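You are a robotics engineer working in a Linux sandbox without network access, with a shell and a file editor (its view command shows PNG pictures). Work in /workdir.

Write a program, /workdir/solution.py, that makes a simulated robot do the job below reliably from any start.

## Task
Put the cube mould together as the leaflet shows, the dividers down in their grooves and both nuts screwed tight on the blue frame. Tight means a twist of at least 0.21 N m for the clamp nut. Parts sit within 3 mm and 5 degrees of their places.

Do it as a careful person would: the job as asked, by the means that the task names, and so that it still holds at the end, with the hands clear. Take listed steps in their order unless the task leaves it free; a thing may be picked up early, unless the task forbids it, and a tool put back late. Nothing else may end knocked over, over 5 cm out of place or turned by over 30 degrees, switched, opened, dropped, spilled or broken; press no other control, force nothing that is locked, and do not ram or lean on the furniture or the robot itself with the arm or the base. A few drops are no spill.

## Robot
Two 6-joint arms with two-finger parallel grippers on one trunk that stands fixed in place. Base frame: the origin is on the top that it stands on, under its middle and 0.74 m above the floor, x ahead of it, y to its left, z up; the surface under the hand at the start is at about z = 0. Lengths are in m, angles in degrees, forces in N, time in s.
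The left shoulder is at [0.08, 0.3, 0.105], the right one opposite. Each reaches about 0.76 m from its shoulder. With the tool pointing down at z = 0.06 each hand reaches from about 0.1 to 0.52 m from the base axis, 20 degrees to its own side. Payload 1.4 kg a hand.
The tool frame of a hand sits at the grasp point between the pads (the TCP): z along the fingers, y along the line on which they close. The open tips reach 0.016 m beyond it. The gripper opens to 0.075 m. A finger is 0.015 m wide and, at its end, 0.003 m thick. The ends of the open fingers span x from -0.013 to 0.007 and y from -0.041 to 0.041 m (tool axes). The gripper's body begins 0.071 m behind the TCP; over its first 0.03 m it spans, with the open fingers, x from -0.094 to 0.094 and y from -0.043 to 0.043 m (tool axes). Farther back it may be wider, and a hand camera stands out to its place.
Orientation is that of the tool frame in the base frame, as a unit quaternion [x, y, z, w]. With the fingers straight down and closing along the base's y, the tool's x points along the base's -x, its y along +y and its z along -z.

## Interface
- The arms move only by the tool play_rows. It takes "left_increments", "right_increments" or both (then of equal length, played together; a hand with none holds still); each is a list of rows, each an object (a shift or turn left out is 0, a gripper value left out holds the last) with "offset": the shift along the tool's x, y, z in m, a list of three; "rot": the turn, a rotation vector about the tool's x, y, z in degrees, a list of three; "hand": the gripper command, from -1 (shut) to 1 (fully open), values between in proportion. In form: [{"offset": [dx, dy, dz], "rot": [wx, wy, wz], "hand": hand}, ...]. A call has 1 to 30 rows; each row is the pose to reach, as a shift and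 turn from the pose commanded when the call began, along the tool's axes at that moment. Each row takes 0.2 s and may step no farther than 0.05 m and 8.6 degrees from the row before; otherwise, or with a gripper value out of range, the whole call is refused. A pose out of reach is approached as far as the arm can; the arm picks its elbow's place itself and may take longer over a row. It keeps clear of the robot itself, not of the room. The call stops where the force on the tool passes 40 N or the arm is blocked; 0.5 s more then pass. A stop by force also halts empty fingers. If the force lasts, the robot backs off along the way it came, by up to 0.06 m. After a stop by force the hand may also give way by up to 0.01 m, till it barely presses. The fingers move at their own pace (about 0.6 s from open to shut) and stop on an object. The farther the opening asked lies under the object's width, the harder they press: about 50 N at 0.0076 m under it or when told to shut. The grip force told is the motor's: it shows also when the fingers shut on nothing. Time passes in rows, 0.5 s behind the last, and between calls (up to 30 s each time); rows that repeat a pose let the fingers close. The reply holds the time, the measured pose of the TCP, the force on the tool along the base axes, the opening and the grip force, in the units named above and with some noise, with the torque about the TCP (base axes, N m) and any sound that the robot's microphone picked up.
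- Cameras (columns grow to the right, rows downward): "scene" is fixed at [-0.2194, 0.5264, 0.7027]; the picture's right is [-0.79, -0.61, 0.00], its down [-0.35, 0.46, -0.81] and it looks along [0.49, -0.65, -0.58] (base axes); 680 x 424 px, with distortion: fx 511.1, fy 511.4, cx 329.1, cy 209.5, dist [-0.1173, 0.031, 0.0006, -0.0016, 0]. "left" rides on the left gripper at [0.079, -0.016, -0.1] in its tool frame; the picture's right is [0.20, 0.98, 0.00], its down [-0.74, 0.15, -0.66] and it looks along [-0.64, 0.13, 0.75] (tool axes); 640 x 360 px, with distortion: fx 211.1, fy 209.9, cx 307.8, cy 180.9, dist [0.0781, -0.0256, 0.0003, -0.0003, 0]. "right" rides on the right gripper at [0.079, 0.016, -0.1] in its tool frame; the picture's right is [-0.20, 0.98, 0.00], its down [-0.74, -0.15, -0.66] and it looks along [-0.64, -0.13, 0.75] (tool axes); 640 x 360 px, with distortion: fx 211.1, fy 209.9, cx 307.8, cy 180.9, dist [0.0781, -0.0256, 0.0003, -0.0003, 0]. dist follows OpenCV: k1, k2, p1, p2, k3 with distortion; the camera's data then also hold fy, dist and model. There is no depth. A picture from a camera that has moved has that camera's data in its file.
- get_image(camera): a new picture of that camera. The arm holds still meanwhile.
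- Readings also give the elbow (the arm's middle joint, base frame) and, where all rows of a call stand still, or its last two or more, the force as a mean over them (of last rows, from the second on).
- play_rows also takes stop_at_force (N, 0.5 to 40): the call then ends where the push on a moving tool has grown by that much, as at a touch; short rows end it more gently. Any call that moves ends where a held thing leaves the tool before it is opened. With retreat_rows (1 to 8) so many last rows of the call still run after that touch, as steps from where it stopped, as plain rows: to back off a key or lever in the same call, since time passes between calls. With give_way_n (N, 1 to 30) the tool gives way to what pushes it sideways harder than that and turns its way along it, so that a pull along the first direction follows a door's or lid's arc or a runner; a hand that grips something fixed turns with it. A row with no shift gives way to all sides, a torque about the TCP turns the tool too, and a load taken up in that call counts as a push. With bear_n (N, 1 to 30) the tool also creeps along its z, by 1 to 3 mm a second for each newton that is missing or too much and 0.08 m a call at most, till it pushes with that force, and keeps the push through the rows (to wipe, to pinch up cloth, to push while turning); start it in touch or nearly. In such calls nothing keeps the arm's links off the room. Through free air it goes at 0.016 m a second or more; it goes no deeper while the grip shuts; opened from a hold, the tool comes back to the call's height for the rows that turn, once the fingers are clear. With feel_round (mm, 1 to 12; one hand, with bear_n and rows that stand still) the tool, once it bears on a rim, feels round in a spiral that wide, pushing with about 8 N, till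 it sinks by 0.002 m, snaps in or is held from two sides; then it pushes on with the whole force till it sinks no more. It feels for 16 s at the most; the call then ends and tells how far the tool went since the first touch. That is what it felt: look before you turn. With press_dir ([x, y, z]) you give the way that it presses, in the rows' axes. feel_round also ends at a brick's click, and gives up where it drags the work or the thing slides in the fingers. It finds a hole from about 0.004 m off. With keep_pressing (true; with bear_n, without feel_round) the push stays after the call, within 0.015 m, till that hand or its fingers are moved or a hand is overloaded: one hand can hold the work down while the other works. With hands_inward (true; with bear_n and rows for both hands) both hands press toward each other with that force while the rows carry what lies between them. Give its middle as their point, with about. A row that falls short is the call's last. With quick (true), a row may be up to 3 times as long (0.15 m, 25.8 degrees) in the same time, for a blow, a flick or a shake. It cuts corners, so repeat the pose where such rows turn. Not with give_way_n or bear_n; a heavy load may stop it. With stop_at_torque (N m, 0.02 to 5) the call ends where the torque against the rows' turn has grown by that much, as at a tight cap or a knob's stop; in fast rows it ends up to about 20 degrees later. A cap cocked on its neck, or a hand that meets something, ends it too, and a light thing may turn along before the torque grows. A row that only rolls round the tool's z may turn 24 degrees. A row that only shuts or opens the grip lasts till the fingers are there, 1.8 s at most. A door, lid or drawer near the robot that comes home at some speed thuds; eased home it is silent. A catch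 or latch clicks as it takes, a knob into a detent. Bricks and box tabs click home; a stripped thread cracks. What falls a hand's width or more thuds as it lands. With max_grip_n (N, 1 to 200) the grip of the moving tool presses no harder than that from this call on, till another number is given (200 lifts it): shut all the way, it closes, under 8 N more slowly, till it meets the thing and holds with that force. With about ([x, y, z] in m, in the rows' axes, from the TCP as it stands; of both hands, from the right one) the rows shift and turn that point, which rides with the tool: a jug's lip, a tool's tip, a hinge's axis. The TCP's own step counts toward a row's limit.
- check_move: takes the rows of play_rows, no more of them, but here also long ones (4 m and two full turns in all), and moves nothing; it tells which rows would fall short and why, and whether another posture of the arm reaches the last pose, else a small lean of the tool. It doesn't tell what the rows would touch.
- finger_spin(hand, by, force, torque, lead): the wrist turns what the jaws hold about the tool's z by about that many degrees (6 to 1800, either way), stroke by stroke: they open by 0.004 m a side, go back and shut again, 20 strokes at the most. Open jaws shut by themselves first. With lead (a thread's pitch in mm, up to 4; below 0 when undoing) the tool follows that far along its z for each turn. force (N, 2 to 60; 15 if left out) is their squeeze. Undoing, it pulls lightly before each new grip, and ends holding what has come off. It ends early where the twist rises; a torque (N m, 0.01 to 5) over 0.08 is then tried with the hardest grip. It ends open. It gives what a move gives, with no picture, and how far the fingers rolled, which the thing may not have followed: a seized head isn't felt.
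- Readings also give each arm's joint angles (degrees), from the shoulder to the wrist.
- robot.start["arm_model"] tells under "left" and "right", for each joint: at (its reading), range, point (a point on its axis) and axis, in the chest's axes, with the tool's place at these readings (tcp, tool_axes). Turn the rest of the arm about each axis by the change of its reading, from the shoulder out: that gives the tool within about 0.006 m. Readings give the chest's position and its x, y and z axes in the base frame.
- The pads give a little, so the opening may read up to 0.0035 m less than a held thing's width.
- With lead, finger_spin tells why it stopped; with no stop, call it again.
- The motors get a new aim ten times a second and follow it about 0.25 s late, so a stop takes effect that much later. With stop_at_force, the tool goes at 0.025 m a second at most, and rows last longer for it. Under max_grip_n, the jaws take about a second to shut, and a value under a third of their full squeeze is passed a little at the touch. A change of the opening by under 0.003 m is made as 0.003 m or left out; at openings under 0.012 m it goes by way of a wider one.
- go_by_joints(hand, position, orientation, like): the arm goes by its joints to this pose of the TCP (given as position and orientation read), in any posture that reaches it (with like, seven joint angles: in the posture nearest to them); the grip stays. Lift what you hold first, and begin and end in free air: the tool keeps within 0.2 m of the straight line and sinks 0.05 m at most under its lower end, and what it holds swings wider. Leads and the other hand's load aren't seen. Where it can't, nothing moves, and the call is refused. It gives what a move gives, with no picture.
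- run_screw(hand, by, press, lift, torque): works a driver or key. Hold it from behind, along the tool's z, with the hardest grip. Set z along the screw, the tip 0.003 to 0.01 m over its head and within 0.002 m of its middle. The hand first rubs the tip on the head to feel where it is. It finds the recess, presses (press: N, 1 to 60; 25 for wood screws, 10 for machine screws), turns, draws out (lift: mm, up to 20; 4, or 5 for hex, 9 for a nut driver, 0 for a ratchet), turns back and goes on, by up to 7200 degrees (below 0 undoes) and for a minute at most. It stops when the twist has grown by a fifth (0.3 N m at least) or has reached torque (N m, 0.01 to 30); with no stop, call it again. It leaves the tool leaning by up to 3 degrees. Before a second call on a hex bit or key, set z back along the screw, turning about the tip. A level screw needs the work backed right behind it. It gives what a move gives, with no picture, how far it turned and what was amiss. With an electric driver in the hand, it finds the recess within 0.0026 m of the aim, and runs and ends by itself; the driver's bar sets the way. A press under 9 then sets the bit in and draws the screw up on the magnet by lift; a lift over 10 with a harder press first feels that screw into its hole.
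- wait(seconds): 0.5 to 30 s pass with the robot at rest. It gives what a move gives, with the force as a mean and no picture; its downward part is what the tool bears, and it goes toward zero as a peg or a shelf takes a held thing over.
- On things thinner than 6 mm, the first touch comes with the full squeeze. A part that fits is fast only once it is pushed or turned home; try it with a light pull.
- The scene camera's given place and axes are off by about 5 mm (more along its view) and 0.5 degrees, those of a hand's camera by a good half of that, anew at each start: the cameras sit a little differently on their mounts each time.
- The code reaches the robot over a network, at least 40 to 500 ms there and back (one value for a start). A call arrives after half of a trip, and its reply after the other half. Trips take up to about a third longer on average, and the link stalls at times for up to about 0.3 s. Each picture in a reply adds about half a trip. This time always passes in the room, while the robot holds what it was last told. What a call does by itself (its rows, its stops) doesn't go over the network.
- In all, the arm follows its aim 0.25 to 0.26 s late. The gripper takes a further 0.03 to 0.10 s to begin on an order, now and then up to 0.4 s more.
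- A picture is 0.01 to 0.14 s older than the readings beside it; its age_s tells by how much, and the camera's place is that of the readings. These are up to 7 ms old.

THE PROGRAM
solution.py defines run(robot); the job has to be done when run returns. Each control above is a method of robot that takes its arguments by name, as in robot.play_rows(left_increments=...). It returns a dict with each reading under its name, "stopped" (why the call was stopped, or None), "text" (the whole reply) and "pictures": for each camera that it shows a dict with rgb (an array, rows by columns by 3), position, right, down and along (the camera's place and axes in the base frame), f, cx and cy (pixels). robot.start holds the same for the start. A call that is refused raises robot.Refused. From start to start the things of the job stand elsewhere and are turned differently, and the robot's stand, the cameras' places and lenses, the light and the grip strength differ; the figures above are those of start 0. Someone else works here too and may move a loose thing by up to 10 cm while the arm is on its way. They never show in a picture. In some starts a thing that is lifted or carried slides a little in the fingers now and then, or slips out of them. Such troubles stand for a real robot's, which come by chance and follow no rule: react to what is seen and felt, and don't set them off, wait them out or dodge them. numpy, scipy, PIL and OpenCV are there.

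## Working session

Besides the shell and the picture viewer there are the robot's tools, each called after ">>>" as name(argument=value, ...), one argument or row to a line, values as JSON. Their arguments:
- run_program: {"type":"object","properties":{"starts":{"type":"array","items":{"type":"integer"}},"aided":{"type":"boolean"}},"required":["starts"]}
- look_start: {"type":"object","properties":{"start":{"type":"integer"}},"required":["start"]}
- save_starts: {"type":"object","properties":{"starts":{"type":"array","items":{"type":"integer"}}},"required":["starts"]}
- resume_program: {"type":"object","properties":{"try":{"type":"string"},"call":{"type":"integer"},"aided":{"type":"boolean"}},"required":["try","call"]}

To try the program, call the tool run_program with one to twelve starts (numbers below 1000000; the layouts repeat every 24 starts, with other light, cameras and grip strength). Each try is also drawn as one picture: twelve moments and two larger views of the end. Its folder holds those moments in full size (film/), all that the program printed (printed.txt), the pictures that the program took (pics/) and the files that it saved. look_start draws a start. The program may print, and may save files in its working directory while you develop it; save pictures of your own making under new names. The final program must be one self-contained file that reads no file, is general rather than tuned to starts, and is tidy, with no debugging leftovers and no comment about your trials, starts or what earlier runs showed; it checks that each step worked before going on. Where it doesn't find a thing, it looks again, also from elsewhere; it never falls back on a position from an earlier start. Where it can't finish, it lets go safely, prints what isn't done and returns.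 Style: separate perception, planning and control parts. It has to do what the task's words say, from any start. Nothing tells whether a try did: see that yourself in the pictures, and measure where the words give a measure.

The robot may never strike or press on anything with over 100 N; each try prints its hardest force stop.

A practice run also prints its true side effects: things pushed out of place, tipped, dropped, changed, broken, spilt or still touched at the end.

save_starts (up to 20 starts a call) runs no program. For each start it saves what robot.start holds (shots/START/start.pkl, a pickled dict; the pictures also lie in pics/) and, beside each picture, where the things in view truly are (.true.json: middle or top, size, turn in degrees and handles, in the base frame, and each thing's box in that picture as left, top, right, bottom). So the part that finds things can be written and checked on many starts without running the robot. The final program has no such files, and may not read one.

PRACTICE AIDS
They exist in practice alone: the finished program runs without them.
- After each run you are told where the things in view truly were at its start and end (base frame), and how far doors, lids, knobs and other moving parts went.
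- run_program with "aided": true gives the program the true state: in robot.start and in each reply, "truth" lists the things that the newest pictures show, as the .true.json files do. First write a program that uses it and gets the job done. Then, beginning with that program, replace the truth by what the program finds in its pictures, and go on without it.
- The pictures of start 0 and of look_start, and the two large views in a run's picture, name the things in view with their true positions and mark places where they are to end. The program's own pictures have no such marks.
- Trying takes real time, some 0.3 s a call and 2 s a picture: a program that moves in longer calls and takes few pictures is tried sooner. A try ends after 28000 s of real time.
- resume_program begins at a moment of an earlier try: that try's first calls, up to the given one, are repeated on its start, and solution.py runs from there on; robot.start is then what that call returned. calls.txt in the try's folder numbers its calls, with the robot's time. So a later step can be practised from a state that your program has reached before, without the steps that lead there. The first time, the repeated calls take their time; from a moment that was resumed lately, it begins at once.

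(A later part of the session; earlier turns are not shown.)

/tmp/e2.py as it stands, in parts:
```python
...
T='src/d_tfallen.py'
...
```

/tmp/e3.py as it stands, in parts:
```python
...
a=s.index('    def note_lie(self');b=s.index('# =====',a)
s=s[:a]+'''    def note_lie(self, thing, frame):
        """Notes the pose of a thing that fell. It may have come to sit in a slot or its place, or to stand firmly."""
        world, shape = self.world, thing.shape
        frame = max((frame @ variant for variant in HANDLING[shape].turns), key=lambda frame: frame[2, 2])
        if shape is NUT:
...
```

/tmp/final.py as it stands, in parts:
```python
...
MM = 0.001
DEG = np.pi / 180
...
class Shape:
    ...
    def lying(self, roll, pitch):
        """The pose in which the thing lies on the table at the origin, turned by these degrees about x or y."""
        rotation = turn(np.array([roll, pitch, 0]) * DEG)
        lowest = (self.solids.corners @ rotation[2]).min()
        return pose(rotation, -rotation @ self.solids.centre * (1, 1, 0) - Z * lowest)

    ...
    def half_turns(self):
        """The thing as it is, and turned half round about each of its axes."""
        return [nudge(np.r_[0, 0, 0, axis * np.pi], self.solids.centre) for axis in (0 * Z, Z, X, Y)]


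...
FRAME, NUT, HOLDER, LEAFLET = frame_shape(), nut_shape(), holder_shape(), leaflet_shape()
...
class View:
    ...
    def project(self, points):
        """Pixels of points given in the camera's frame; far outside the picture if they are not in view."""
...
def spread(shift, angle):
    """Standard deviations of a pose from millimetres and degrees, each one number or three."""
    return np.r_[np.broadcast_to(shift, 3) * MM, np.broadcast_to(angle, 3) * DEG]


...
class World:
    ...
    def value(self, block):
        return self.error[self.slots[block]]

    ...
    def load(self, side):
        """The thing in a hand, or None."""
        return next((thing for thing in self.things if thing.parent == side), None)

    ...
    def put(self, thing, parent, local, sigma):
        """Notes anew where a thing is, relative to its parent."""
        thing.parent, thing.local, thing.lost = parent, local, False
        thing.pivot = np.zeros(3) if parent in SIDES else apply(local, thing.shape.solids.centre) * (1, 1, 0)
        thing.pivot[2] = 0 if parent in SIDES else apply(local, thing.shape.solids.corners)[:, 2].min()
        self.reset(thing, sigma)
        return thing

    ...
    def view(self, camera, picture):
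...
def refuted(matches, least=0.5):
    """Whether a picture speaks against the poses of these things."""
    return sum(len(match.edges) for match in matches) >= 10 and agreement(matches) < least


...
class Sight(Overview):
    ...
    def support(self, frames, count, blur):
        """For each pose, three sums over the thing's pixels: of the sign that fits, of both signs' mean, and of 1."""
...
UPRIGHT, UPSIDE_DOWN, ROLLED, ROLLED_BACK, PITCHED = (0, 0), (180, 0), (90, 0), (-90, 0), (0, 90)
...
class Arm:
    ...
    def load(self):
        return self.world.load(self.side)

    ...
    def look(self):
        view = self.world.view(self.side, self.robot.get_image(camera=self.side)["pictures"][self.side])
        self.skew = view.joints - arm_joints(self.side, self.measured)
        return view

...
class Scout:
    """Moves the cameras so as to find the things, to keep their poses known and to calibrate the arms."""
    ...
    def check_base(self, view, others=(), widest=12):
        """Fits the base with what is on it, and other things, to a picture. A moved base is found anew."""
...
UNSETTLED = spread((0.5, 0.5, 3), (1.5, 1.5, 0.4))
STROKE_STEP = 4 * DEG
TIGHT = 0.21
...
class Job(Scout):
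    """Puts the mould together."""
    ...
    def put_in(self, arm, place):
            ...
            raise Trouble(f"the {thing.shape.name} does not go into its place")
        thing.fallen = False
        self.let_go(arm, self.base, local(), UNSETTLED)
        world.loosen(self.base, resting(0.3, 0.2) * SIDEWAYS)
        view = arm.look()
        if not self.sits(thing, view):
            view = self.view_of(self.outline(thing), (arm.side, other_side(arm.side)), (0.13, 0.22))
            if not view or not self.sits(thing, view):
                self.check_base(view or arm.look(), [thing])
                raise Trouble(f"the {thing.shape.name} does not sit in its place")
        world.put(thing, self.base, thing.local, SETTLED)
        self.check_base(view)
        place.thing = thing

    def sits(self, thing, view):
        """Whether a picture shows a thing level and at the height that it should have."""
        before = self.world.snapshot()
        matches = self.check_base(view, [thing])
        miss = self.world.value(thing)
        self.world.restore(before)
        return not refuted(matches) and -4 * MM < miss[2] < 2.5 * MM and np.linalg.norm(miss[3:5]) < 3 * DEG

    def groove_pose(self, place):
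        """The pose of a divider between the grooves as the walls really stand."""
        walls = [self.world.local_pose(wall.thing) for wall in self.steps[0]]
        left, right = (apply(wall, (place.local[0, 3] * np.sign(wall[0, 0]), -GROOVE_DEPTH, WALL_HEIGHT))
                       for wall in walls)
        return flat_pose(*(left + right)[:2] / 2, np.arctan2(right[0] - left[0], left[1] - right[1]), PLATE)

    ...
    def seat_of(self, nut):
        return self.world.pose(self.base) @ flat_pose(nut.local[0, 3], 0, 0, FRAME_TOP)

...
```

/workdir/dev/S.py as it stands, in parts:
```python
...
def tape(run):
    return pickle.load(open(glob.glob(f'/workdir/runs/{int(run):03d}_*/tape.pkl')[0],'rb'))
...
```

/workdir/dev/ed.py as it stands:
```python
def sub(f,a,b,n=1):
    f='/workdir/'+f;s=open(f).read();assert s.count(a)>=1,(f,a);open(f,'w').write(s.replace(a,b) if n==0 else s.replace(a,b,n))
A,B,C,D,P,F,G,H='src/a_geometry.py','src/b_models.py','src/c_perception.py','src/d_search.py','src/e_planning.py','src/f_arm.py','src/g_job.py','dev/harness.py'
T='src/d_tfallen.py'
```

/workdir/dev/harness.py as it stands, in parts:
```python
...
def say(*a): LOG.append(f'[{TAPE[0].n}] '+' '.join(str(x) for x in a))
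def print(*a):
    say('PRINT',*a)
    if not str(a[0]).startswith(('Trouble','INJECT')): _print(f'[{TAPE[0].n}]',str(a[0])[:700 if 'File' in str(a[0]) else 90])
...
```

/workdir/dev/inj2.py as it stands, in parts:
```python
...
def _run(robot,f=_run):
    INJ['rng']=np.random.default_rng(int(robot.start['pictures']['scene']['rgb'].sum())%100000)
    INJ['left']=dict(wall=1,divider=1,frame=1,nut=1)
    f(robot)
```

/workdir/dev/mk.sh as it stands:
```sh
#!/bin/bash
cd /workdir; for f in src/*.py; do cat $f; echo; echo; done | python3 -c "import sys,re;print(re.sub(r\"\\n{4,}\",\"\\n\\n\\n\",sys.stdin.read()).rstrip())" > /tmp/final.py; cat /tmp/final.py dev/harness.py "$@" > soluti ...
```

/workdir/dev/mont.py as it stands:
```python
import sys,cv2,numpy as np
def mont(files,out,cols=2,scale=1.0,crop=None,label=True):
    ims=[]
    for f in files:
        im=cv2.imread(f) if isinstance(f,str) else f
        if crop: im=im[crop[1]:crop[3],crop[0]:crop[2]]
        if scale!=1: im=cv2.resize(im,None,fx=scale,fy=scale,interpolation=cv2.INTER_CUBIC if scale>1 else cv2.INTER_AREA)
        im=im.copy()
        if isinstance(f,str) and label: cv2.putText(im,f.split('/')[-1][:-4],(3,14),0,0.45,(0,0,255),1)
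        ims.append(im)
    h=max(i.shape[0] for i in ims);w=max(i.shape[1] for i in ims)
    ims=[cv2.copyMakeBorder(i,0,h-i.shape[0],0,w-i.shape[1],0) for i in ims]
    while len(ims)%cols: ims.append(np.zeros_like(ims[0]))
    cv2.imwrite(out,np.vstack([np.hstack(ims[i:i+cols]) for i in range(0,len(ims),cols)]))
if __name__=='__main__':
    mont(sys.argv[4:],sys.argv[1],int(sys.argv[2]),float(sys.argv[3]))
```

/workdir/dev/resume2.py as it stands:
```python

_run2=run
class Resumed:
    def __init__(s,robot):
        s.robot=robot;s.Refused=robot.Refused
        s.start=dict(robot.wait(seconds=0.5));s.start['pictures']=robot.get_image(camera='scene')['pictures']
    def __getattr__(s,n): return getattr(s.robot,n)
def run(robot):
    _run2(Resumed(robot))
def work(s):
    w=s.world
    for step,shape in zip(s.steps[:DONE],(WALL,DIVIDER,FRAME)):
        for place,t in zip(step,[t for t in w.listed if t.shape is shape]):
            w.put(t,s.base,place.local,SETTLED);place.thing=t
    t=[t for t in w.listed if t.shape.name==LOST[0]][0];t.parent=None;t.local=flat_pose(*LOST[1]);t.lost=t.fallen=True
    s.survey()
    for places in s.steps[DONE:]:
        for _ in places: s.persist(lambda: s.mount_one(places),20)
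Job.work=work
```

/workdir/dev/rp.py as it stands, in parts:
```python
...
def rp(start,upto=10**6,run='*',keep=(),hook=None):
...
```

```bash
cd /workdir; cat dev/rp.py; ls runs/048_start23/pics | sed -n 1,200p | grep png | tr '\n' ' '; grep -l "find_fallen . nut" runs/*/log.txt | wc -l;  grep -H "find_fallen . nut" runs/0[34]*/log.txt | sed 's/runs\///;s/\/log.txt//' | cut -c1-150 | awk '$3==5 || $3==4' | tail -70
```

```text
"""replays a try with the program it ran; keeps the last fit of each picture"""
import sys,pickle,glob,os,io,contextlib
import numpy as np,cv2
sys.path.insert(0,'/workdir/dev')
from mont import mont
class Stop(BaseException): pass
class Rp:
    class Refused(Exception): pass
    def __init__(s,L,upto): s.L,s.n,s.upto,s.start=L,0,upto,L[0][2]
    def __getattr__(s,name):
        def call(**kw):
            if s.n>=s.upto or s.n+1>=len(s.L): raise Stop()
            s.n+=1;e=s.L[s.n]
            if e[0]!=name: print('DIVERGED',s.n);raise Stop()
            if isinstance(e[2],tuple): raise s.Refused(e[2][1])
            return e[2]
        return call
def folder(start,run='*'): return sorted(glob.glob(f'/workdir/runs/{run}_start{start}'))[-1]
def rp(start,upto=10**6,run='*',keep=(),hook=None):
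    d=folder(start,run);L=pickle.load(open(d+'/tape.pkl','rb'));os.chdir('/tmp')
    ns={};exec(compile(open(d+'/solution.py').read(),d+'/solution.py','exec'),ns)
    R=Rp(L,upto);fits={};jobs=[];ns['Tape'].dump=lambda s:0;ns['_print']=lambda *a:0
    ob=ns['World'].observe
    def obs(s,v,things,*a,**k):
        M=ob(s,v,things,*a,**k)
        if R.n in keep: fits.setdefault(R.n,[]).append((v,M))
        return M
    ns['World'].observe=obs
    ini=ns['Job'].__init__
    def init(s,r): jobs.append(s);ini(s,r)
    ns['Job'].__init__=init
    if hook: hook(ns,R)
    try: ns['run'](R)
    except Stop: pass
    return ns,jobs[0],fits,L
def draw(view,matches,k=2,crop=None):
    im=(np.clip(view.colours*(190,158,108)/255,0,1)**0.8*255).astype(np.uint8)[:,:,::-1]
    im=cv2.resize(im,None,fx=k,fy=k,interpolation=cv2.INTER_CUBIC);allp=[]
    for m in matches:
        if not len(m.edges): continue
        px=m.found-m.normals*np.where(np.isfinite(m.misses),m.misses,0)[:,None]
        for p,ok in zip(px,m.agreeing):
            if np.abs(p).max()<2000: cv2.circle(im,(int(((p[0]+.5)*k-.5)*16),int(((p[1]+.5)*k-.5)*16)),12,(0,255,0) if ok else (0,0,255),-1,cv2.LINE_AA,4)
        allp.append(px)
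    if crop is not None:
        if len(crop)==2:
            c=np.median(allp[0],0) if allp else view.size/2
            x0=int(np.clip(c[0]-crop[0]/2,0,view.size[0]-crop[0]));y0=int(np.clip(c[1]-crop[1]/2,0,view.size[1]-crop[1]));crop=(x0,y0,x0+crop[0],y0+crop[1])
        im=im[int(crop[1]*k):int(crop[3]*k),int(crop[0]*k):int(crop[2]*k)]
    return np.ascontiguousarray(im)
def lab(im,t):
    im=im.copy();cv2.putText(im,str(t),(3,14),0,0.5,(0,0,255),1);return im
def tim(L,n): return np.ascontiguousarray(list(L[n][2]['pictures'].values())[0]['rgb'][:,:,::-1])
def tp(start,run='*'): return pickle.load(open(folder(start,run)+'/tape.pkl','rb'))
1003_right.png 1005_right.png 1009_right.png 1018_right.png 1023_right.png 1028_right.png 1034_right.png 1036_right.png 1039_right.png 1049_right.png 1052_right.png 1057_right.png 1064_right.png 1066_right.png 1069_right.png 1078_right.png 1082_right.png 1085_right.png 1097_right.png 1099_right.png 1103_right.png 1113_right.png 1116_right.png 1119_right.png 1126_right.png 1128_right.png 1132_right.png 1141_right.png 1144_right.png 1147_right.png 1155_right.png 1157_right.png 1161_right.png 1172_right.png 1177_right.png 1180_right.png 1189_right.png 1191_right.png 1195_right.png 1205_right.png 1208_right.png 1211_right.png 1219_right.png 1221_right.png 374_right.png 376_scene.png 385_scene.png 387_right.png 389_right.png 392_left.png 395_right.png 399_left.png 401_left.png 403_left.png 405_left.png 408_right.png 410_right.png 413_right.png 415_right.png 419_right.png 421_right.png 423_right.png 425_right.png 427_right.png 430_right.png 434_right.png 436_right.png 438_right.png 440_right.png 442_right.png 458_right.png 460_right.png 462_right.png 464_right.png 466_right.png 469_right.png 481_right.png 486_right.png 492_right.png 499_right.png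 502_right.png 517_right.png 519_right.png 521_right.png 523_right.png 525_right.png 528_right.png 530_right.png 540_right.png 544_right.png 548_right.png 553_right.png 555_right.png 560_right.png 570_right.png 574_right.png 577_right.png 583_right.png 585_right.png 595_right.png 44
032_start187:[330] find_fallen 5 nut [ 460. -295.    8.] up [ 0.01 -0.    1.  ] []
034_start194:[336] find_fallen 5 nut [346. 275.  14.] up [-0.3  -0.37 -0.88] []
034_start194:[373] find_fallen 5 nut [223. 293.  15.] up [ 1.   -0.01  0.  ] []
034_start194:[403] find_fallen 5 nut [264. 412.   8.] up [ 0. -0.  1.] []
035_start214:[395] find_fallen 5 nut [274. -23.   8.] up [-0.  0. -1.] []
035_start214:[428] find_fallen 5 nut [221. 147.  15.] up [-1.   -0.01  0.  ] []
035_start214:[456] find_fallen 5 nut [299. -13.   8.] up [ 0.01 -0.    1.  ] []
035_start215:[459] find_fallen 5 nut [390. -97.   8.] up [0. 0. 1.] []
037_start194:[328] find_fallen 5 nut [375. 289.   8.] up [ 0.   -0.01 -1.  ] []
037_start194:[357] find_fallen 5 nut [220. 293.  15.] up [-0.    1.    0.01] []
037_start194:[388] find_fallen 5 nut [408.  66.   8.] up [ 0.   -0.01  1.  ] []
037_start194:[413] find_fallen 5 nut [408.  65.   8.] up [ 0.01 -0.    1.  ] []
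038_start600018:[319] find_fallen 5 nut [417. 108.   8.] up [ 0. -0.  1.] []
045_start0:[484] find_fallen 5 nut [ 399. -167.    8.] up [0. 0. 1.] [[398.0, -169.0, 8.0, 0]]
045_start0:[536] find_fallen 5 nut [402.  25.   8.] up [-0.  0.  1.] [[404.0, 21.0, 8.0, 0]]
045_start10:[418] find_fallen 5 nut [390. -77.   8.] up [ 0.  0. -1.] [[396.0, -74.0, 8.0, 180]]
045_start10:[451] find_fallen 5 nut [208. 194.  15.] up [-1.   -0.01 -0.  ] [[215.0, 194.0, 15.0, 90]]
045_start10:[484] find_fallen 5 nut [150. 102.   8.] up [0. 0. 1.] [[156.0, 103.0, 8.0, 0]]
045_start11:[466] find_fallen 5 nut [106. -87.   8.] up [0. 0. 1.] [[104.0, -87.0, 8.0, 0]]
045_start2:[504] find_fallen 5 nut [555. 301.  15.] up [1.   0.   0.01] [[548.0, 293.0, 15.0, 90]]
045_start2:[534] find_fallen 5 nut [269. 386.  15.] up [-0.    1.    0.01] [[265.0, 383.0, 15.0, 90]]
045_start2:[563] find_fallen 5 nut [388. 612.   8.] up [ 0.   -0.01  1.  ] [[388.0, 605.0, 8.0, 0]]
045_start3:[456] find_fallen 5 nut [ 382. -203.   15.] up [-1.   -0.01 -0.  ] [[388.0, -202.0, 15.0, 90]]
045_start3:[487] find_fallen 5 nut [163. -39.  15.] up [-1.    0.    0.01] [[168.0, -40.0, 15.0, 90]]
045_start3:[519] find_fallen 5 nut [156. -40.   8.] up [-0.01 -0.    1.  ] [[162.0, -41.0, 8.0, 0]]
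045_start4:[368] find_fallen 5 nut [ 96. 132.   8.] up [-0.  0.  1.] [[96.0, 133.0, 8.0, 0]]
045_start5:[463] find_fallen 5 nut [ 363. -214.    8.] up [ 0.   -0.01 -1.  ] [[369.0, -213.0, 8.0, 180]]
045_start7:[510] find_fallen 5 nut [405. -88.   8.] up [ 0.  0. -1.] [[410.0, -92.0, 8.0, 180]]
045_start7:[542] find_fallen 5 nut [224. 185.  15.] up [ 1.    0.   -0.01] [[234.0, 182.0, 15.0, 90]]
045_start7:[573] find_fallen 5 nut [146. 103.   8.] up [-0.  0.  1.] [[154.0, 100.0, 8.0, 0]]
045_start8:[596] find_fallen 5 nut [368. 268.   8.] up [-0.   -0.01  1.  ] [[372.0, 267.0, 8.0, 0]]
045_start9:[557] find_fallen 5 nut [263. 166.   8.] up [ 0.01 -0.    1.  ] [[269.0, 167.0, 8.0, 0]]
046_start14:[490] find_fallen 5 nut [399. 212.   8.] up [ 0. -0.  1.] [[405.0, 213.0, 8.0, 0]]
046_start14:[514] find_fallen 5 nut [399. 215.   8.] up [ 0. -0.  1.] [[404.0, 215.0, 8.0, 0]]
046_start15:[558] find_fallen 5 nut [ 480. -120.   20.] up [ 1.   -0.   -0.01] [[486.0, -117.0, 15.0, 90]]
046_start15:[592] find_fallen 5 nut [158. 169.  15.] up [-1.    0.   -0.01] [[165.0, 169.0, 15.0, 90]]
046_start15:[623] find_fallen 5 nut [264.  61.   8.] up [-0.    0.01  1.  ] [[271.0, 63.0, 8.0, 0]]
046_start16:[479] find_fallen 5 nut [343.  95.   8.] up [0.   0.01 1.  ] [[349.0, 93.0, 8.0, 0]]
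046_start17:[323] find_fallen 5 nut [211.  64.   9.] up [-0.01  0.    1.  ] [[217.0, 61.0, 8.0, 0]]
046_start20:[503] find_fallen 5 nut [323. -79.   8.] up [ 0.01  0.   -1.  ] [[320.0, -80.0, 8.0, 180]]
046_start20:[536] find_fallen 5 nut [284.  25.  15.] up [ 1.   -0.    0.01] [[277.0, 28.0, 15.0, 90]]
046_start20:[565] find_fallen 5 nut [286.  36.   8.] up [ 0. -0. -1.] [[281.0, 34.0, 8.0, 180]]
046_start20:[595] find_fallen 5 nut [286.  31.  15.] up [-0.01  1.    0.  ] [[282.0, 29.0, 15.0, 90]]
046_start20:[627] find_fallen 5 nut [ 276. -472.    8.] up [ 0.01 -0.    1.  ] [[271.0, -469.0, 8.0, 0]]
046_start21:[435] find_fallen 5 nut [388. 245.   8.] up [0.01 0.   1.  ] [[396.0, 241.0, 8.0, 0]]
046_start21:[460] find_fallen 5 nut [385. 246.   8.] up [0.   0.01 1.  ] [[393.0, 241.0, 8.0, 0]]
046_start22:[441] find_fallen 5 nut [300. -79.   8.] up [ 0.01 -0.01  1.  ] [[308.0, -76.0, 8.0, 0]]
048_start23:[143] find_fallen 5 nut [ 366. -127.    8.] up [ 0.   -0.01  1.  ] [[374.0, -122.0, 8.0, 180]]
```

```bash
cd /workdir; export OMP_NUM_THREADS=1; cat > /tmp/t2.py <<'E'
import sys;sys.path.insert(0,'/workdir/dev')
from rp import *
S=[]
def hook(ns,R):
    f=ns['find_fallen']
    def g(w,s):
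        r=f(w,s)
        if s and s[0].shape is ns['NUT']: S.append((list(s),r))
        return r
    ns['find_fallen']=g
ns,job,fits,L=rp(23,147,run='048',hook=hook)
s,r=S[-1];NUT=ns['NUT'];ims=[]
flip=NUT.half_turns()[2]
for x in s:
    c=ns['apply'](ns['inverse'](x.eye),ns['apply'](r,NUT.solids.centre)[None]);p=x.view.project(c)[0].astype(int)
    im=(np.clip(x.view.colours*(190,158,108)/255*2.2,0,1)**0.7*255).astype(np.uint8)[:,:,::-1]
    ims.append(cv2.resize(im[max(p[1]-30,0):p[1]+30,p[0]-30:p[0]+30],(300,300),interpolation=cv2.INTER_CUBIC))
    print(c.round(3),x.support(np.array([r,r@flip]),700,0.7).round(0).T.tolist())
cv2.imwrite('/tmp/a.png',np.hstack(ims))
E
time python3 /tmp/t2.py
```

```text
DIVERGED 1Traceback (most recent call last):
  File "/tmp/t2.py", line 11, in <module>
    ns,job,fits,L=rp(23,147,run='048',hook=hook)
                  ~~^^^^^^^^^^^^^^^^^^^^^^^^^^^^
  File "/workdir/dev/rp.py", line 35, in rp
    return ns,jobs[0],fits,L
              ~~~~^^^
IndexError: list index out of range

real	0m1.517s
user	0m1.124s
sys	0m0.236s
```

View /tmp/a.png

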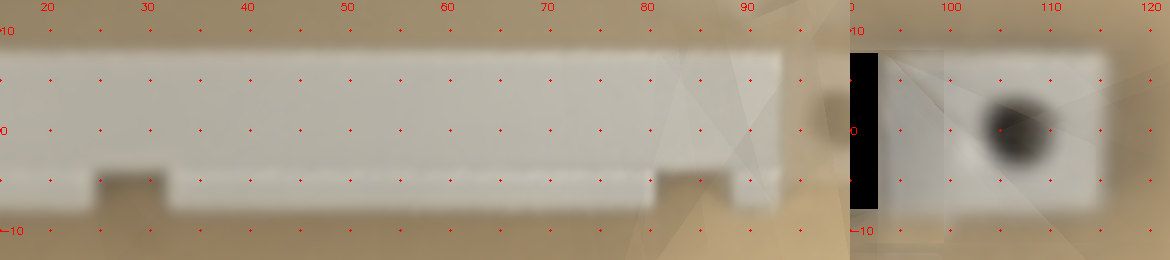

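```bash
cd /workdir; export OMP_NUM_THREADS=1; sed -i "s/try: ns\['run'\](R)/try: ns.get('_run2',ns['run'])(R)/" dev/rp.py; rm /tmp/a.png; time python3 /tmp/t2.py
```

```text
[[-0.1  -0.1   0.23]] [[673.0, 443.0, 715.0], [639.0, 562.0, 689.0]]
[[-0.12 -0.04  0.28]] [[329.0, 213.0, 413.0], [448.0, 345.0, 404.0]]
[[ 0.11 -0.11  0.21]] [[1140.0, 778.0, 847.0], [1001.0, 764.0, 818.0]]
[[ 0.08 -0.11  0.24]] [[801.0, 544.0, 604.0], [754.0, 535.0, 594.0]]
[[-0.06 -0.11  0.23]] [[598.0, 287.0, 488.0], [611.0, 342.0, 404.0]]
real	2m22.359s
user	2m21.088s
sys	0m4.154s
```

View /tmp/a.png

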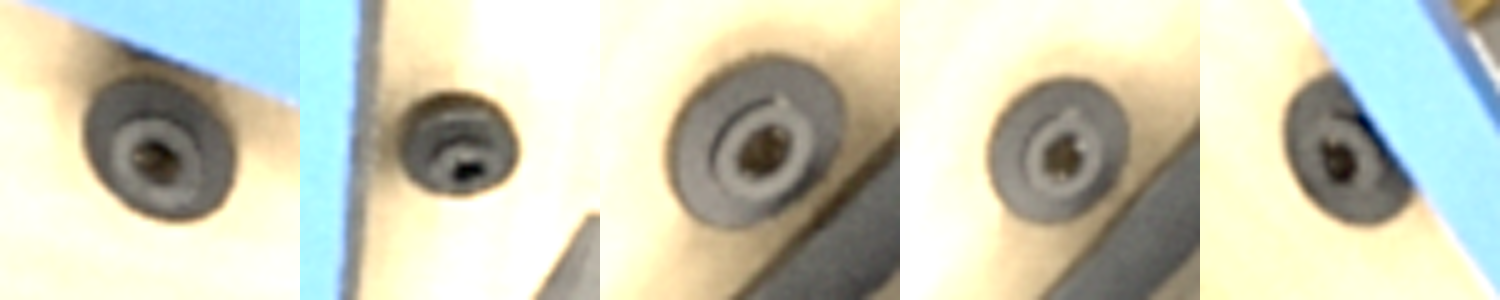

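```bash
cd /workdir; export OMP_NUM_THREADS=1; cat > /tmp/e2.py <<'E'
import sys;sys.path.insert(0,'/workdir/dev')
from ed import *
sub(G,'''                self.check_base(view or arm.look(), [thing])
                raise''','''                self.note_misfit(thing, view or arm.look())
                raise''')
sub(G,'''    def groove_pose(self, place):''','''    def note_misfit(self, thing, view):
        """Notes how a thing lies that does not sit. A nut that has slid past the start of the thread is upside down."""
        seen = not refuted(self.check_base(view, [thing]))
        if seen and thing.shape is NUT and self.world.value(thing)[2] < -SUNK:
            self.world.put(thing, None, self.seat_of(thing) @ NUT.lying(*UPSIDE_DOWN), spread(1, 1)).fallen = True

    def groove_pose(self, place):''')
sub(G,"-4 * MM < miss[2] < 2.5 * MM","-SUNK < miss[2] < PROUD")
sub(G,"STROKE_STEP = 4 * DEG","SUNK, PROUD = 4 * MM, 2.5 * MM\nSTROKE_STEP = 4 * DEG")
E
python3 /tmp/e2.py; grep -n "def refuted" -A6 src/*.py; sed -n 515,520p runs/048_start23/calls.txt | cut -c1-100; ls runs/048_start23/pics | grep png | sort -n | sed -n 36,50p | tr '\n' ' '
cat > /tmp/cfg.py <<'E'
DONE=3;LOST=('nut',(0.37,-0.125,0))
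_nl=Scout.note_lie;FL=[1]
def nl(s,t,f):
    if FL and f[2,2]<-0.9:
        FL.pop();f=f@NUT.half_turns()[2];say('FLIPPED')
    return _nl(s,t,f)
Scout.note_lie=nl
_pe=Job.persist
Job.persist=lambda s,a,n:_pe(s,a,min(n,9))
E
dev/mk.sh dev/resume2.py /tmp/cfg.py; awk 'length>120' /tmp/final.py
```

```text
src/d_search.py:180:def refuted(matches, least=0.5):
src/d_search.py-181-    """Whether a picture speaks against the poses of these things."""
src/d_search.py-182-    return sum(len(match.edges) for match in matches) >= 10 and agreement(matches) < least
src/d_search.py-183-
src/d_search.py-184-
src/d_search.py-185-def well_seen(world, view, thing):
src/d_search.py-186-    """Whether a picture shows most of a thing, from near."""
515 1095.9 s play_rows
516 1096.1 s get_image
517 1098.1 s play_rows
518 1099.2 s play_rows
519 1100.3 s play_rows
520 1100.5 s get_image
499_right.png 502_right.png 517_right.png 519_right.png 521_right.png 523_right.png 525_right.png 528_right.png 530_right.png 540_right.png 544_right.png 548_right.png 553_right.png 555_right.png 560_right.png 
```

>>> resume_program(
  try="048_start23",
  call=514,
  aided=true,
)

```text
start 23: the program ran to its end; ended at 1594 s after 211 calls; force stops 1, the hardest at 45 N; side effects: none; picture: runs/049_start23/film.png
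truly, at the start (base frame, m): mould base middle [0.297, -0.093, 0.047], turned -94.0 degrees; grooved wall middle [0.413, 0.283, 0.025], turned -135.0 degrees; grooved wall middle [0.162, -0.097, 0.025], turned 87.0 degrees; mould divider middle [0.2, -0.328, 0.035], turned -67.0 degrees; mould divider middle [0.217, -0.368, 0.035], turned -67.0 degrees; mould divider middle [0.234, -0.409, 0.035], turned -67.0 degrees; mould divider middle [0.252, -0.449, 0.035], turned -67.0 degrees; filling frame middle [0.437, -0.36, 0.006], turned -95.0 degrees; clamp nut middle [0.42, 0.034, 0.008], turned 173.0 degrees; clamp nut middle [0.417, -0.018, 0.008], turned 163.0 degrees; divider holder middle [0.226, -0.388, 0.011], turned -67.0 degrees; leaflet middle [0.606, -0.096, 0.133], turned -90.0 degrees
truly, at the end (base frame, m): mould base middle [0.297, -0.093, 0.047], turned -94.0 degrees; grooved wall middle [0.33, -0.095, 0.037], turned -94.0 degrees; grooved wall middle [0.264, -0.09, 0.037], turned 86.0 degrees; mould divider middle [0.29, -0.177, 0.037], turned -94.0 degrees; mould divider middle [0.294, -0.121, 0.037], turned -95.0 degrees; mould divider middle [0.304, -0.009, 0.037], turned -94.0 degrees; mould divider middle [0.299, -0.065, 0.037], turned -94.0 degrees; filling frame middle [0.298, -0.093, 0.068], turned -94.0 degrees; clamp nut middle [0.306, 0.027, 0.09], turned 48.0 degrees; clamp nut middle [0.288, -0.213, 0.09], turned -176.0 degrees; divider holder middle [0.226, -0.388, 0.011], turned -67.0 degrees
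[209] Not done: a nut is not tight; a nut is not tight
```

```bash
cd /workdir; sed -n '20,200p' runs/049_start23/log.txt | grep -v "search \[\]" | cut -c1-200 | grep -v "check_base base"
```

```text
[39]   sign 3 [1.71 0.71]
[39] find_fallen 3 nut [416.  25.   8.] up [0.   0.01 1.  ] [[420.0, 34.0, 8.0, 0]]
[44]   sign 5 [1.53 0.81]
[44] find_fallen 5 nut [415.  25.   8.] up [ 0. -0.  1.] [[420.0, 34.0, 8.0, 0]]
[47]   spot right holder (0.211,-0.392,0.000,-68)  [ 0.7  0.6  0.   0.  -0.   0.3]
[50]   spot left nut (0.413,0.025,0.000,-169)  [1.6 0.2 0.  0.  0.  0. ]
[50] hold nut right cost 0.0 -> base (-0.120,0.000,0.082,0) up [0. 0. 1.]
[50] take_up nut right lean 0 at [-3.  0. 20.] width 29 fallen False
[53]   spot right nut (0.141,-0.200,-0.000,-0)  [-2.3 -2.2 -0.  -0.   0.  -0. ]
[59]   close_on True gap 0.0288 miss [-1.   0.1  0.   0.1 -0.1 -0.1]
[61]   take_up gap 0.0288 sag [0.82 2.28 1.59] F [ 0.3 -0.9 -1.6] M [ 0.05 -0.01  0.03]
[63]   load True nut:17/25 [-1.2  3.1  0.1]
[68]   load True nut:17/25 [-1.4  3.3  0.6]
[71]   work_in True depth [3.8 3.8] miss [-1.3 -0.   1.7  0.2  0.3  0.1] F [0.8 1.  0.4]
[72]   load True nut:20/25 [-1.5  3.3  1.2]
[73]   work_in True depth [5.82] miss [-1.4  0.5  1.2 -0.2  0.3  0.1] F [-0.6  0.8 -1. ]
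[74]   press_down miss [-1.4  0.5 -4.1 -0.3  0.2  0.1] F [-0.5  0.6  0.1]
[78]   check_base nut:37/41 base:72/79 frame:153/159 wall:16/16 wall:29/29 nut:37/41 divider:0/0 divider:39/39 divider:25/34 divider:0/16 [ -0.8   0.5 -12.1  -0.9   0.2  -0. ]
[80]   check_base nut:34/36 base:91/104 frame:174/216 wall:5/5 wall:8/8 nut:34/36 divider:0/0 divider:28/28 divider:21/26 divider:0/11 [-0.9  0.6 -7.1 -0.6 -0.6  0. ]
[80]   check_base nut:34/36 base:91/104 frame:174/216 wall:5/5 wall:8/8 nut:34/36 divider:0/0 divider:28/28 divider:21/26 divider:0/11 [-0.9  0.6 -7.1 -0.6 -0.6  0. ]
[80] PRINT Trouble: the nut does not sit in its place
[82] hold nut right cost 5.8 -> table (0.223,0.122,0.015,70) up [-1.  0.  0.]
[82] take_up nut right lean 48 at [ 7.77  0.   -8.52] width 29 fallen True
[84]   sign 1 [0.23 0.35]
[89]   close_on True gap 0.0286 miss [-0.5 -2.5  2.   0.2 -0.1  0.1]
[91]   take_up gap 0.0286 sag [0.24 0.3  1.13] F [ 0.4  0.1 -1.9] M [-0.02 -0.01  0.04]
[96]   press_down miss [-5.8 -0.2  9.3  0.3 -2.6  0.2] F [-1.3  0.   3.5]
[109]   sign 3 [ 0.29 -0.03]
[109] find_fallen 3 none
[117]   sign 3 [0.9 0.7]
[117] find_fallen 3 nut [226. 135.  15.] up [-0.01  1.    0.01] [[231.0, 138.0, 15.0, 90]]
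[121]   sign 5 [0.92 0.74]
[121] find_fallen 5 nut [225. 136.  15.] up [1.   0.01 0.  ] [[231.0, 138.0, 15.0, 90]]
[121] hold nut left cost 6.1 -> table (0.159,0.100,0.000,53) up [0. 0. 1.]
[121] take_up nut left lean 42 at [-7.1   0.   18.06] width 29 fallen True
[123]   sign 1 [0.78 0.78]
[129]   close_on True gap 0.0286 miss [ 2.2 -2.8 -3.1  0.2  0.4 -0.3]
[131]   take_up gap 0.0286 sag [0.96 0.47 1.52] F [ 0.1 -0.8 -1.5] M [-0.03 -0.01  0.  ]
[137]   press_down miss [-3.  -5.2  1.7 -1.6  0.7  0. ] F [0.3 1.  3.6]
[148]   sign 3 [1.34 0.74]
[148] find_fallen 3 nut [162.  97.   8.] up [0.01 0.   1.  ] [[166.0, 98.0, 8.0, 0]]
[152]   sign 5 [1.4  0.78]
[152] find_fallen 5 nut [162.  97.   8.] up [0.01 0.   1.  ] [[166.0, 98.0, 8.0, 0]]
[154]   spot left nut (0.161,0.096,0.000,-143)  [ 0.6  0.1  0.  -0.  -0.   0. ]
[154] hold nut right cost 0.0 -> base (-0.120,0.000,0.082,0) up [0. 0. 1.]
[154] take_up nut right lean 0 at [-3.  0. 20.] width 29 fallen False
[158]   spot right nut (0.161,0.097,0.000,-143)  [-0.4 -0.6  0.  -0.  -0.   0. ]
[163]   close_on True gap 0.0288 miss [ 0.1  0.2  0.1 -0.  -0.3  0.1]
[165]   take_up gap 0.0288 sag [1.23 1.73 5.32] F [-1.1 -1.3 -2.4] M [0.03 0.01 0.03]
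[167]   load True nut:17/25 [-0.4 -1.  -0.2]
[171]   load True nut:17/25 [-0.2 -1.2 -0.3]
[175]   work_in True depth [5.92 5.92] miss [ 0.1  0.1 -0.4 -0.1  0.4  0.1] F [ 0.  -0.1 -0.6]
[176]   load True nut:19/25 [-0.1 -1.3 -0. ]
[177]   press_down miss [-0.1  0.3  0.1 -0.3  0.4  0.1] F [1.2 0.3 5.6]
[181]   check_base nut:38/42 base:79/79 frame:132/137 wall:16/16 wall:28/28 nut:38/42 divider:0/0 divider:39/40 divider:32/35 divider:0/15 [-0.3  0.1 -0.2 -1.4  0.5 -0. ]
[181]   put_in nut [-0.3  0.3 -0.1 -0.1 -0.  -0. ]
[181] hold nut right cost 0.1 -> base (0.120,0.000,0.082,0) up [0. 0. 1.]
[181] take_up nut right lean 6 at [-2.98  0.   20.31] width 29 fallen False
[183]   spot right nut (0.414,0.027,0.000,-169)  [-1.9 -2.1  0.   0.  -0.  -0. ]
[188]   close_on True gap 0.0286 miss [ 1.7 -0.9  0.2 -0.3  0.1 -0.1]
[190]   take_up gap 0.0286 sag [1.35 0.66 7.35] F [ 1.3  0.7 -0.2] M [-0.01 -0.01  0.03]
[193]   load True nut:26/28 [ 0.3 -0.5  0.2]
[198]   load True nut:24/28 [ 0.4 -0.6  0.2]
[201]   work_in True depth [6.15 6.15] miss [-0.  -0.7 -0.6  0.1  0.   0. ] F [0.6 0.1 0.1]
[202]   load True nut:26/28 [ 0.5 -0.8  0.3]
[203]   press_down miss [ 0.2 -0.2 -0.3 -0.1  0.1  0.1] F [0.6 1.9 4.2]
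[207]   check_base nut:41/41 base:42/42 frame:202/256 wall:0/0 wall:8/11 nut:41/41 nut:0/0 divider:2/19 divider:43/44 divider:41/44 divider:0/0 [-0.1 -0.2  0.2  0.6  0.7 -0. ]
[207]   put_in nut [ 0.  -0.1 -0.   0.   0.   0. ]
[209] PRINT Not done: a nut is not tight; a nut is not tight
[209] cpu 121
```

```bash
cd /workdir; sed -n '1,20p' runs/049_start23/log.txt | cut -c1-200; cat runs/049_start23/printed.txt | head; python3 - <<'E'
import pickle
for r in ('049','048'):
    L=pickle.load(open(f'/workdir/runs/{r}_start23/tape.pkl','rb'))
    for i,(n,k,rep) in enumerate(L[:260]):
        if isinstance(rep,dict) and rep.get('stopped'): print(r,i,rep['stopped'])
L=pickle.load(open(f'/workdir/runs/049_start23/tape.pkl','rb'))
s=L[0][2];print({k:s[k] for k in s if 'position' in k or 'gap' in k})
E
sed -n '505,530p' runs/049_start23/calls.txt
```

```text
[0]   spot scene leaflet (0.612,-0.109,-0.000,-90)  
[4] search ['leaflet', 'base']
[11]   spot right nut (0.132,-0.183,-0.000,-0)  
[11]   spot right nut (0.131,-0.184,-0.000,-0)  [-1.4 -0.9 -0.   0.   0.   0. ]
[13]   spot right base (0.283,-0.088,-0.000,82)  
[13]   search ['holder']
[16]   check_base base:90/93 frame:329/335 wall:19/22 wall:56/57 divider:0/16 divider:33/36 divider:38/39 divider:0/0 
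[18]   check_base base:77/77 frame:257/257 wall:14/16 wall:52/52 divider:0/22 divider:43/46 divider:45/46 divider:0/0 
[20]   check_base base:67/69 frame:257/279 wall:10/10 wall:0/0 divider:0/22 divider:42/42 divider:46/46 divider:0/0 
[20]   spot left holder (0.203,-0.389,-0.000,-69)  
[22]   check_base base:107/107 frame:298/301 wall:81/120 wall:44/49 divider:0/10 divider:7/19 divider:12/16 divider:0/0 
[22]   spot left leaflet (0.594,-0.112,-0.000,-93)  [  2.7 -18.1  -0.    0.    0.   -2.7]
[22]   calibrate ('left', array([-1.8,  0.3,  0.2, -0.9,  1. ,  1.2]))
[25]   check_base base:90/90 frame:346/349 wall:6/6 wall:63/63 divider:0/0 divider:46/46 divider:46/46 divider:0/23 
[27]   check_base base:98/98 frame:314/323 wall:114/122 wall:69/71 divider:0/0 divider:31/31 divider:27/29 divider:0/17 
[29]   check_base base:95/95 frame:295/307 wall:91/120 wall:58/68 divider:0/19 divider:34/36 divider:33/33 divider:0/0 
[31]   check_base base:41/41 frame:322/330 wall:0/0 wall:72/72 divider:0/23 divider:46/46 divider:46/46 divider:0/0 
[31]   calibrate ('right', array([-1.5, -0.4,  0. ,  4.6,  0. ,  3.2]))
[31] search []
[31]   search []
[209] Not done: a nut is not tight; a nut is not tight
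048 129 stopped in row 6 (right hand): the held thing left the tool; the commanded pose is now the measured one
{'left_position': [0.1721, 0.4657, 0.1855], 'left_finger_gap': 0.0748, 'right_position': [0.2056, -0.1242, 0.1789], 'right_finger_gap': 0.0, 'chest position': [0.0, 0.0, 0.105]}
505 1079.3 s play_rows
506 1079.5 s get_image
507 1081.1 s play_rows
508 1082.1 s play_rows
509 1083.8 s play_rows
510 1085.0 s play_rows
511 1086.9 s play_rows
512 1088.8 s play_rows
513 1089.9 s play_rows
514 1097.6 s play_rows
515 1098.8 s wait
516 1099.0 s get_image
517 1103.3 s play_rows
518 1104.4 s play_rows
519 1106.0 s play_rows
520 1110.4 s play_rows
521 1111.5 s play_rows
522 1112.6 s play_rows
523 1114.1 s play_rows
524 1119.3 s play_rows
525 1119.5 s get_image
526 1127.3 s play_rows
527 1127.4 s get_image
528 1133.0 s play_rows
529 1133.1 s get_image
530 1140.0 s play_rows
```

```bash
cd /workdir; sed -i "s/dict(wall=1,divider=1,frame=1,nut=1)/dict(wall=1,divider=1,frame=2,nut=1)/" dev/inj2.py; cat >> dev/inj2.py <<'E'
_pe=Job.persist
Job.persist=lambda s,a,n:_pe(s,a,min(n,13))
E
dev/mk.sh dev/inj2.py; cat /tmp/is.sh
```

```text
cd /workdir; for d in runs/$1_start*; do echo "$(basename $d): $(grep -E 'Trouble|INJECT|Giving' $d/log.txt | sed -E 's/PRINT Trouble: //;s/PRINT INJECT (\w+).*/*\1/;s/the //g;s/(left|right) arm was stopped: stopped in row [0-9]+ \((left|right) hand\): //;s/held thing left.*/SLIP/;s/is not where it was/moved/' | grep -v "no longer in" | cut -c1-60 | tr '\n' ';' | cut -c1-500)"; done; date
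```

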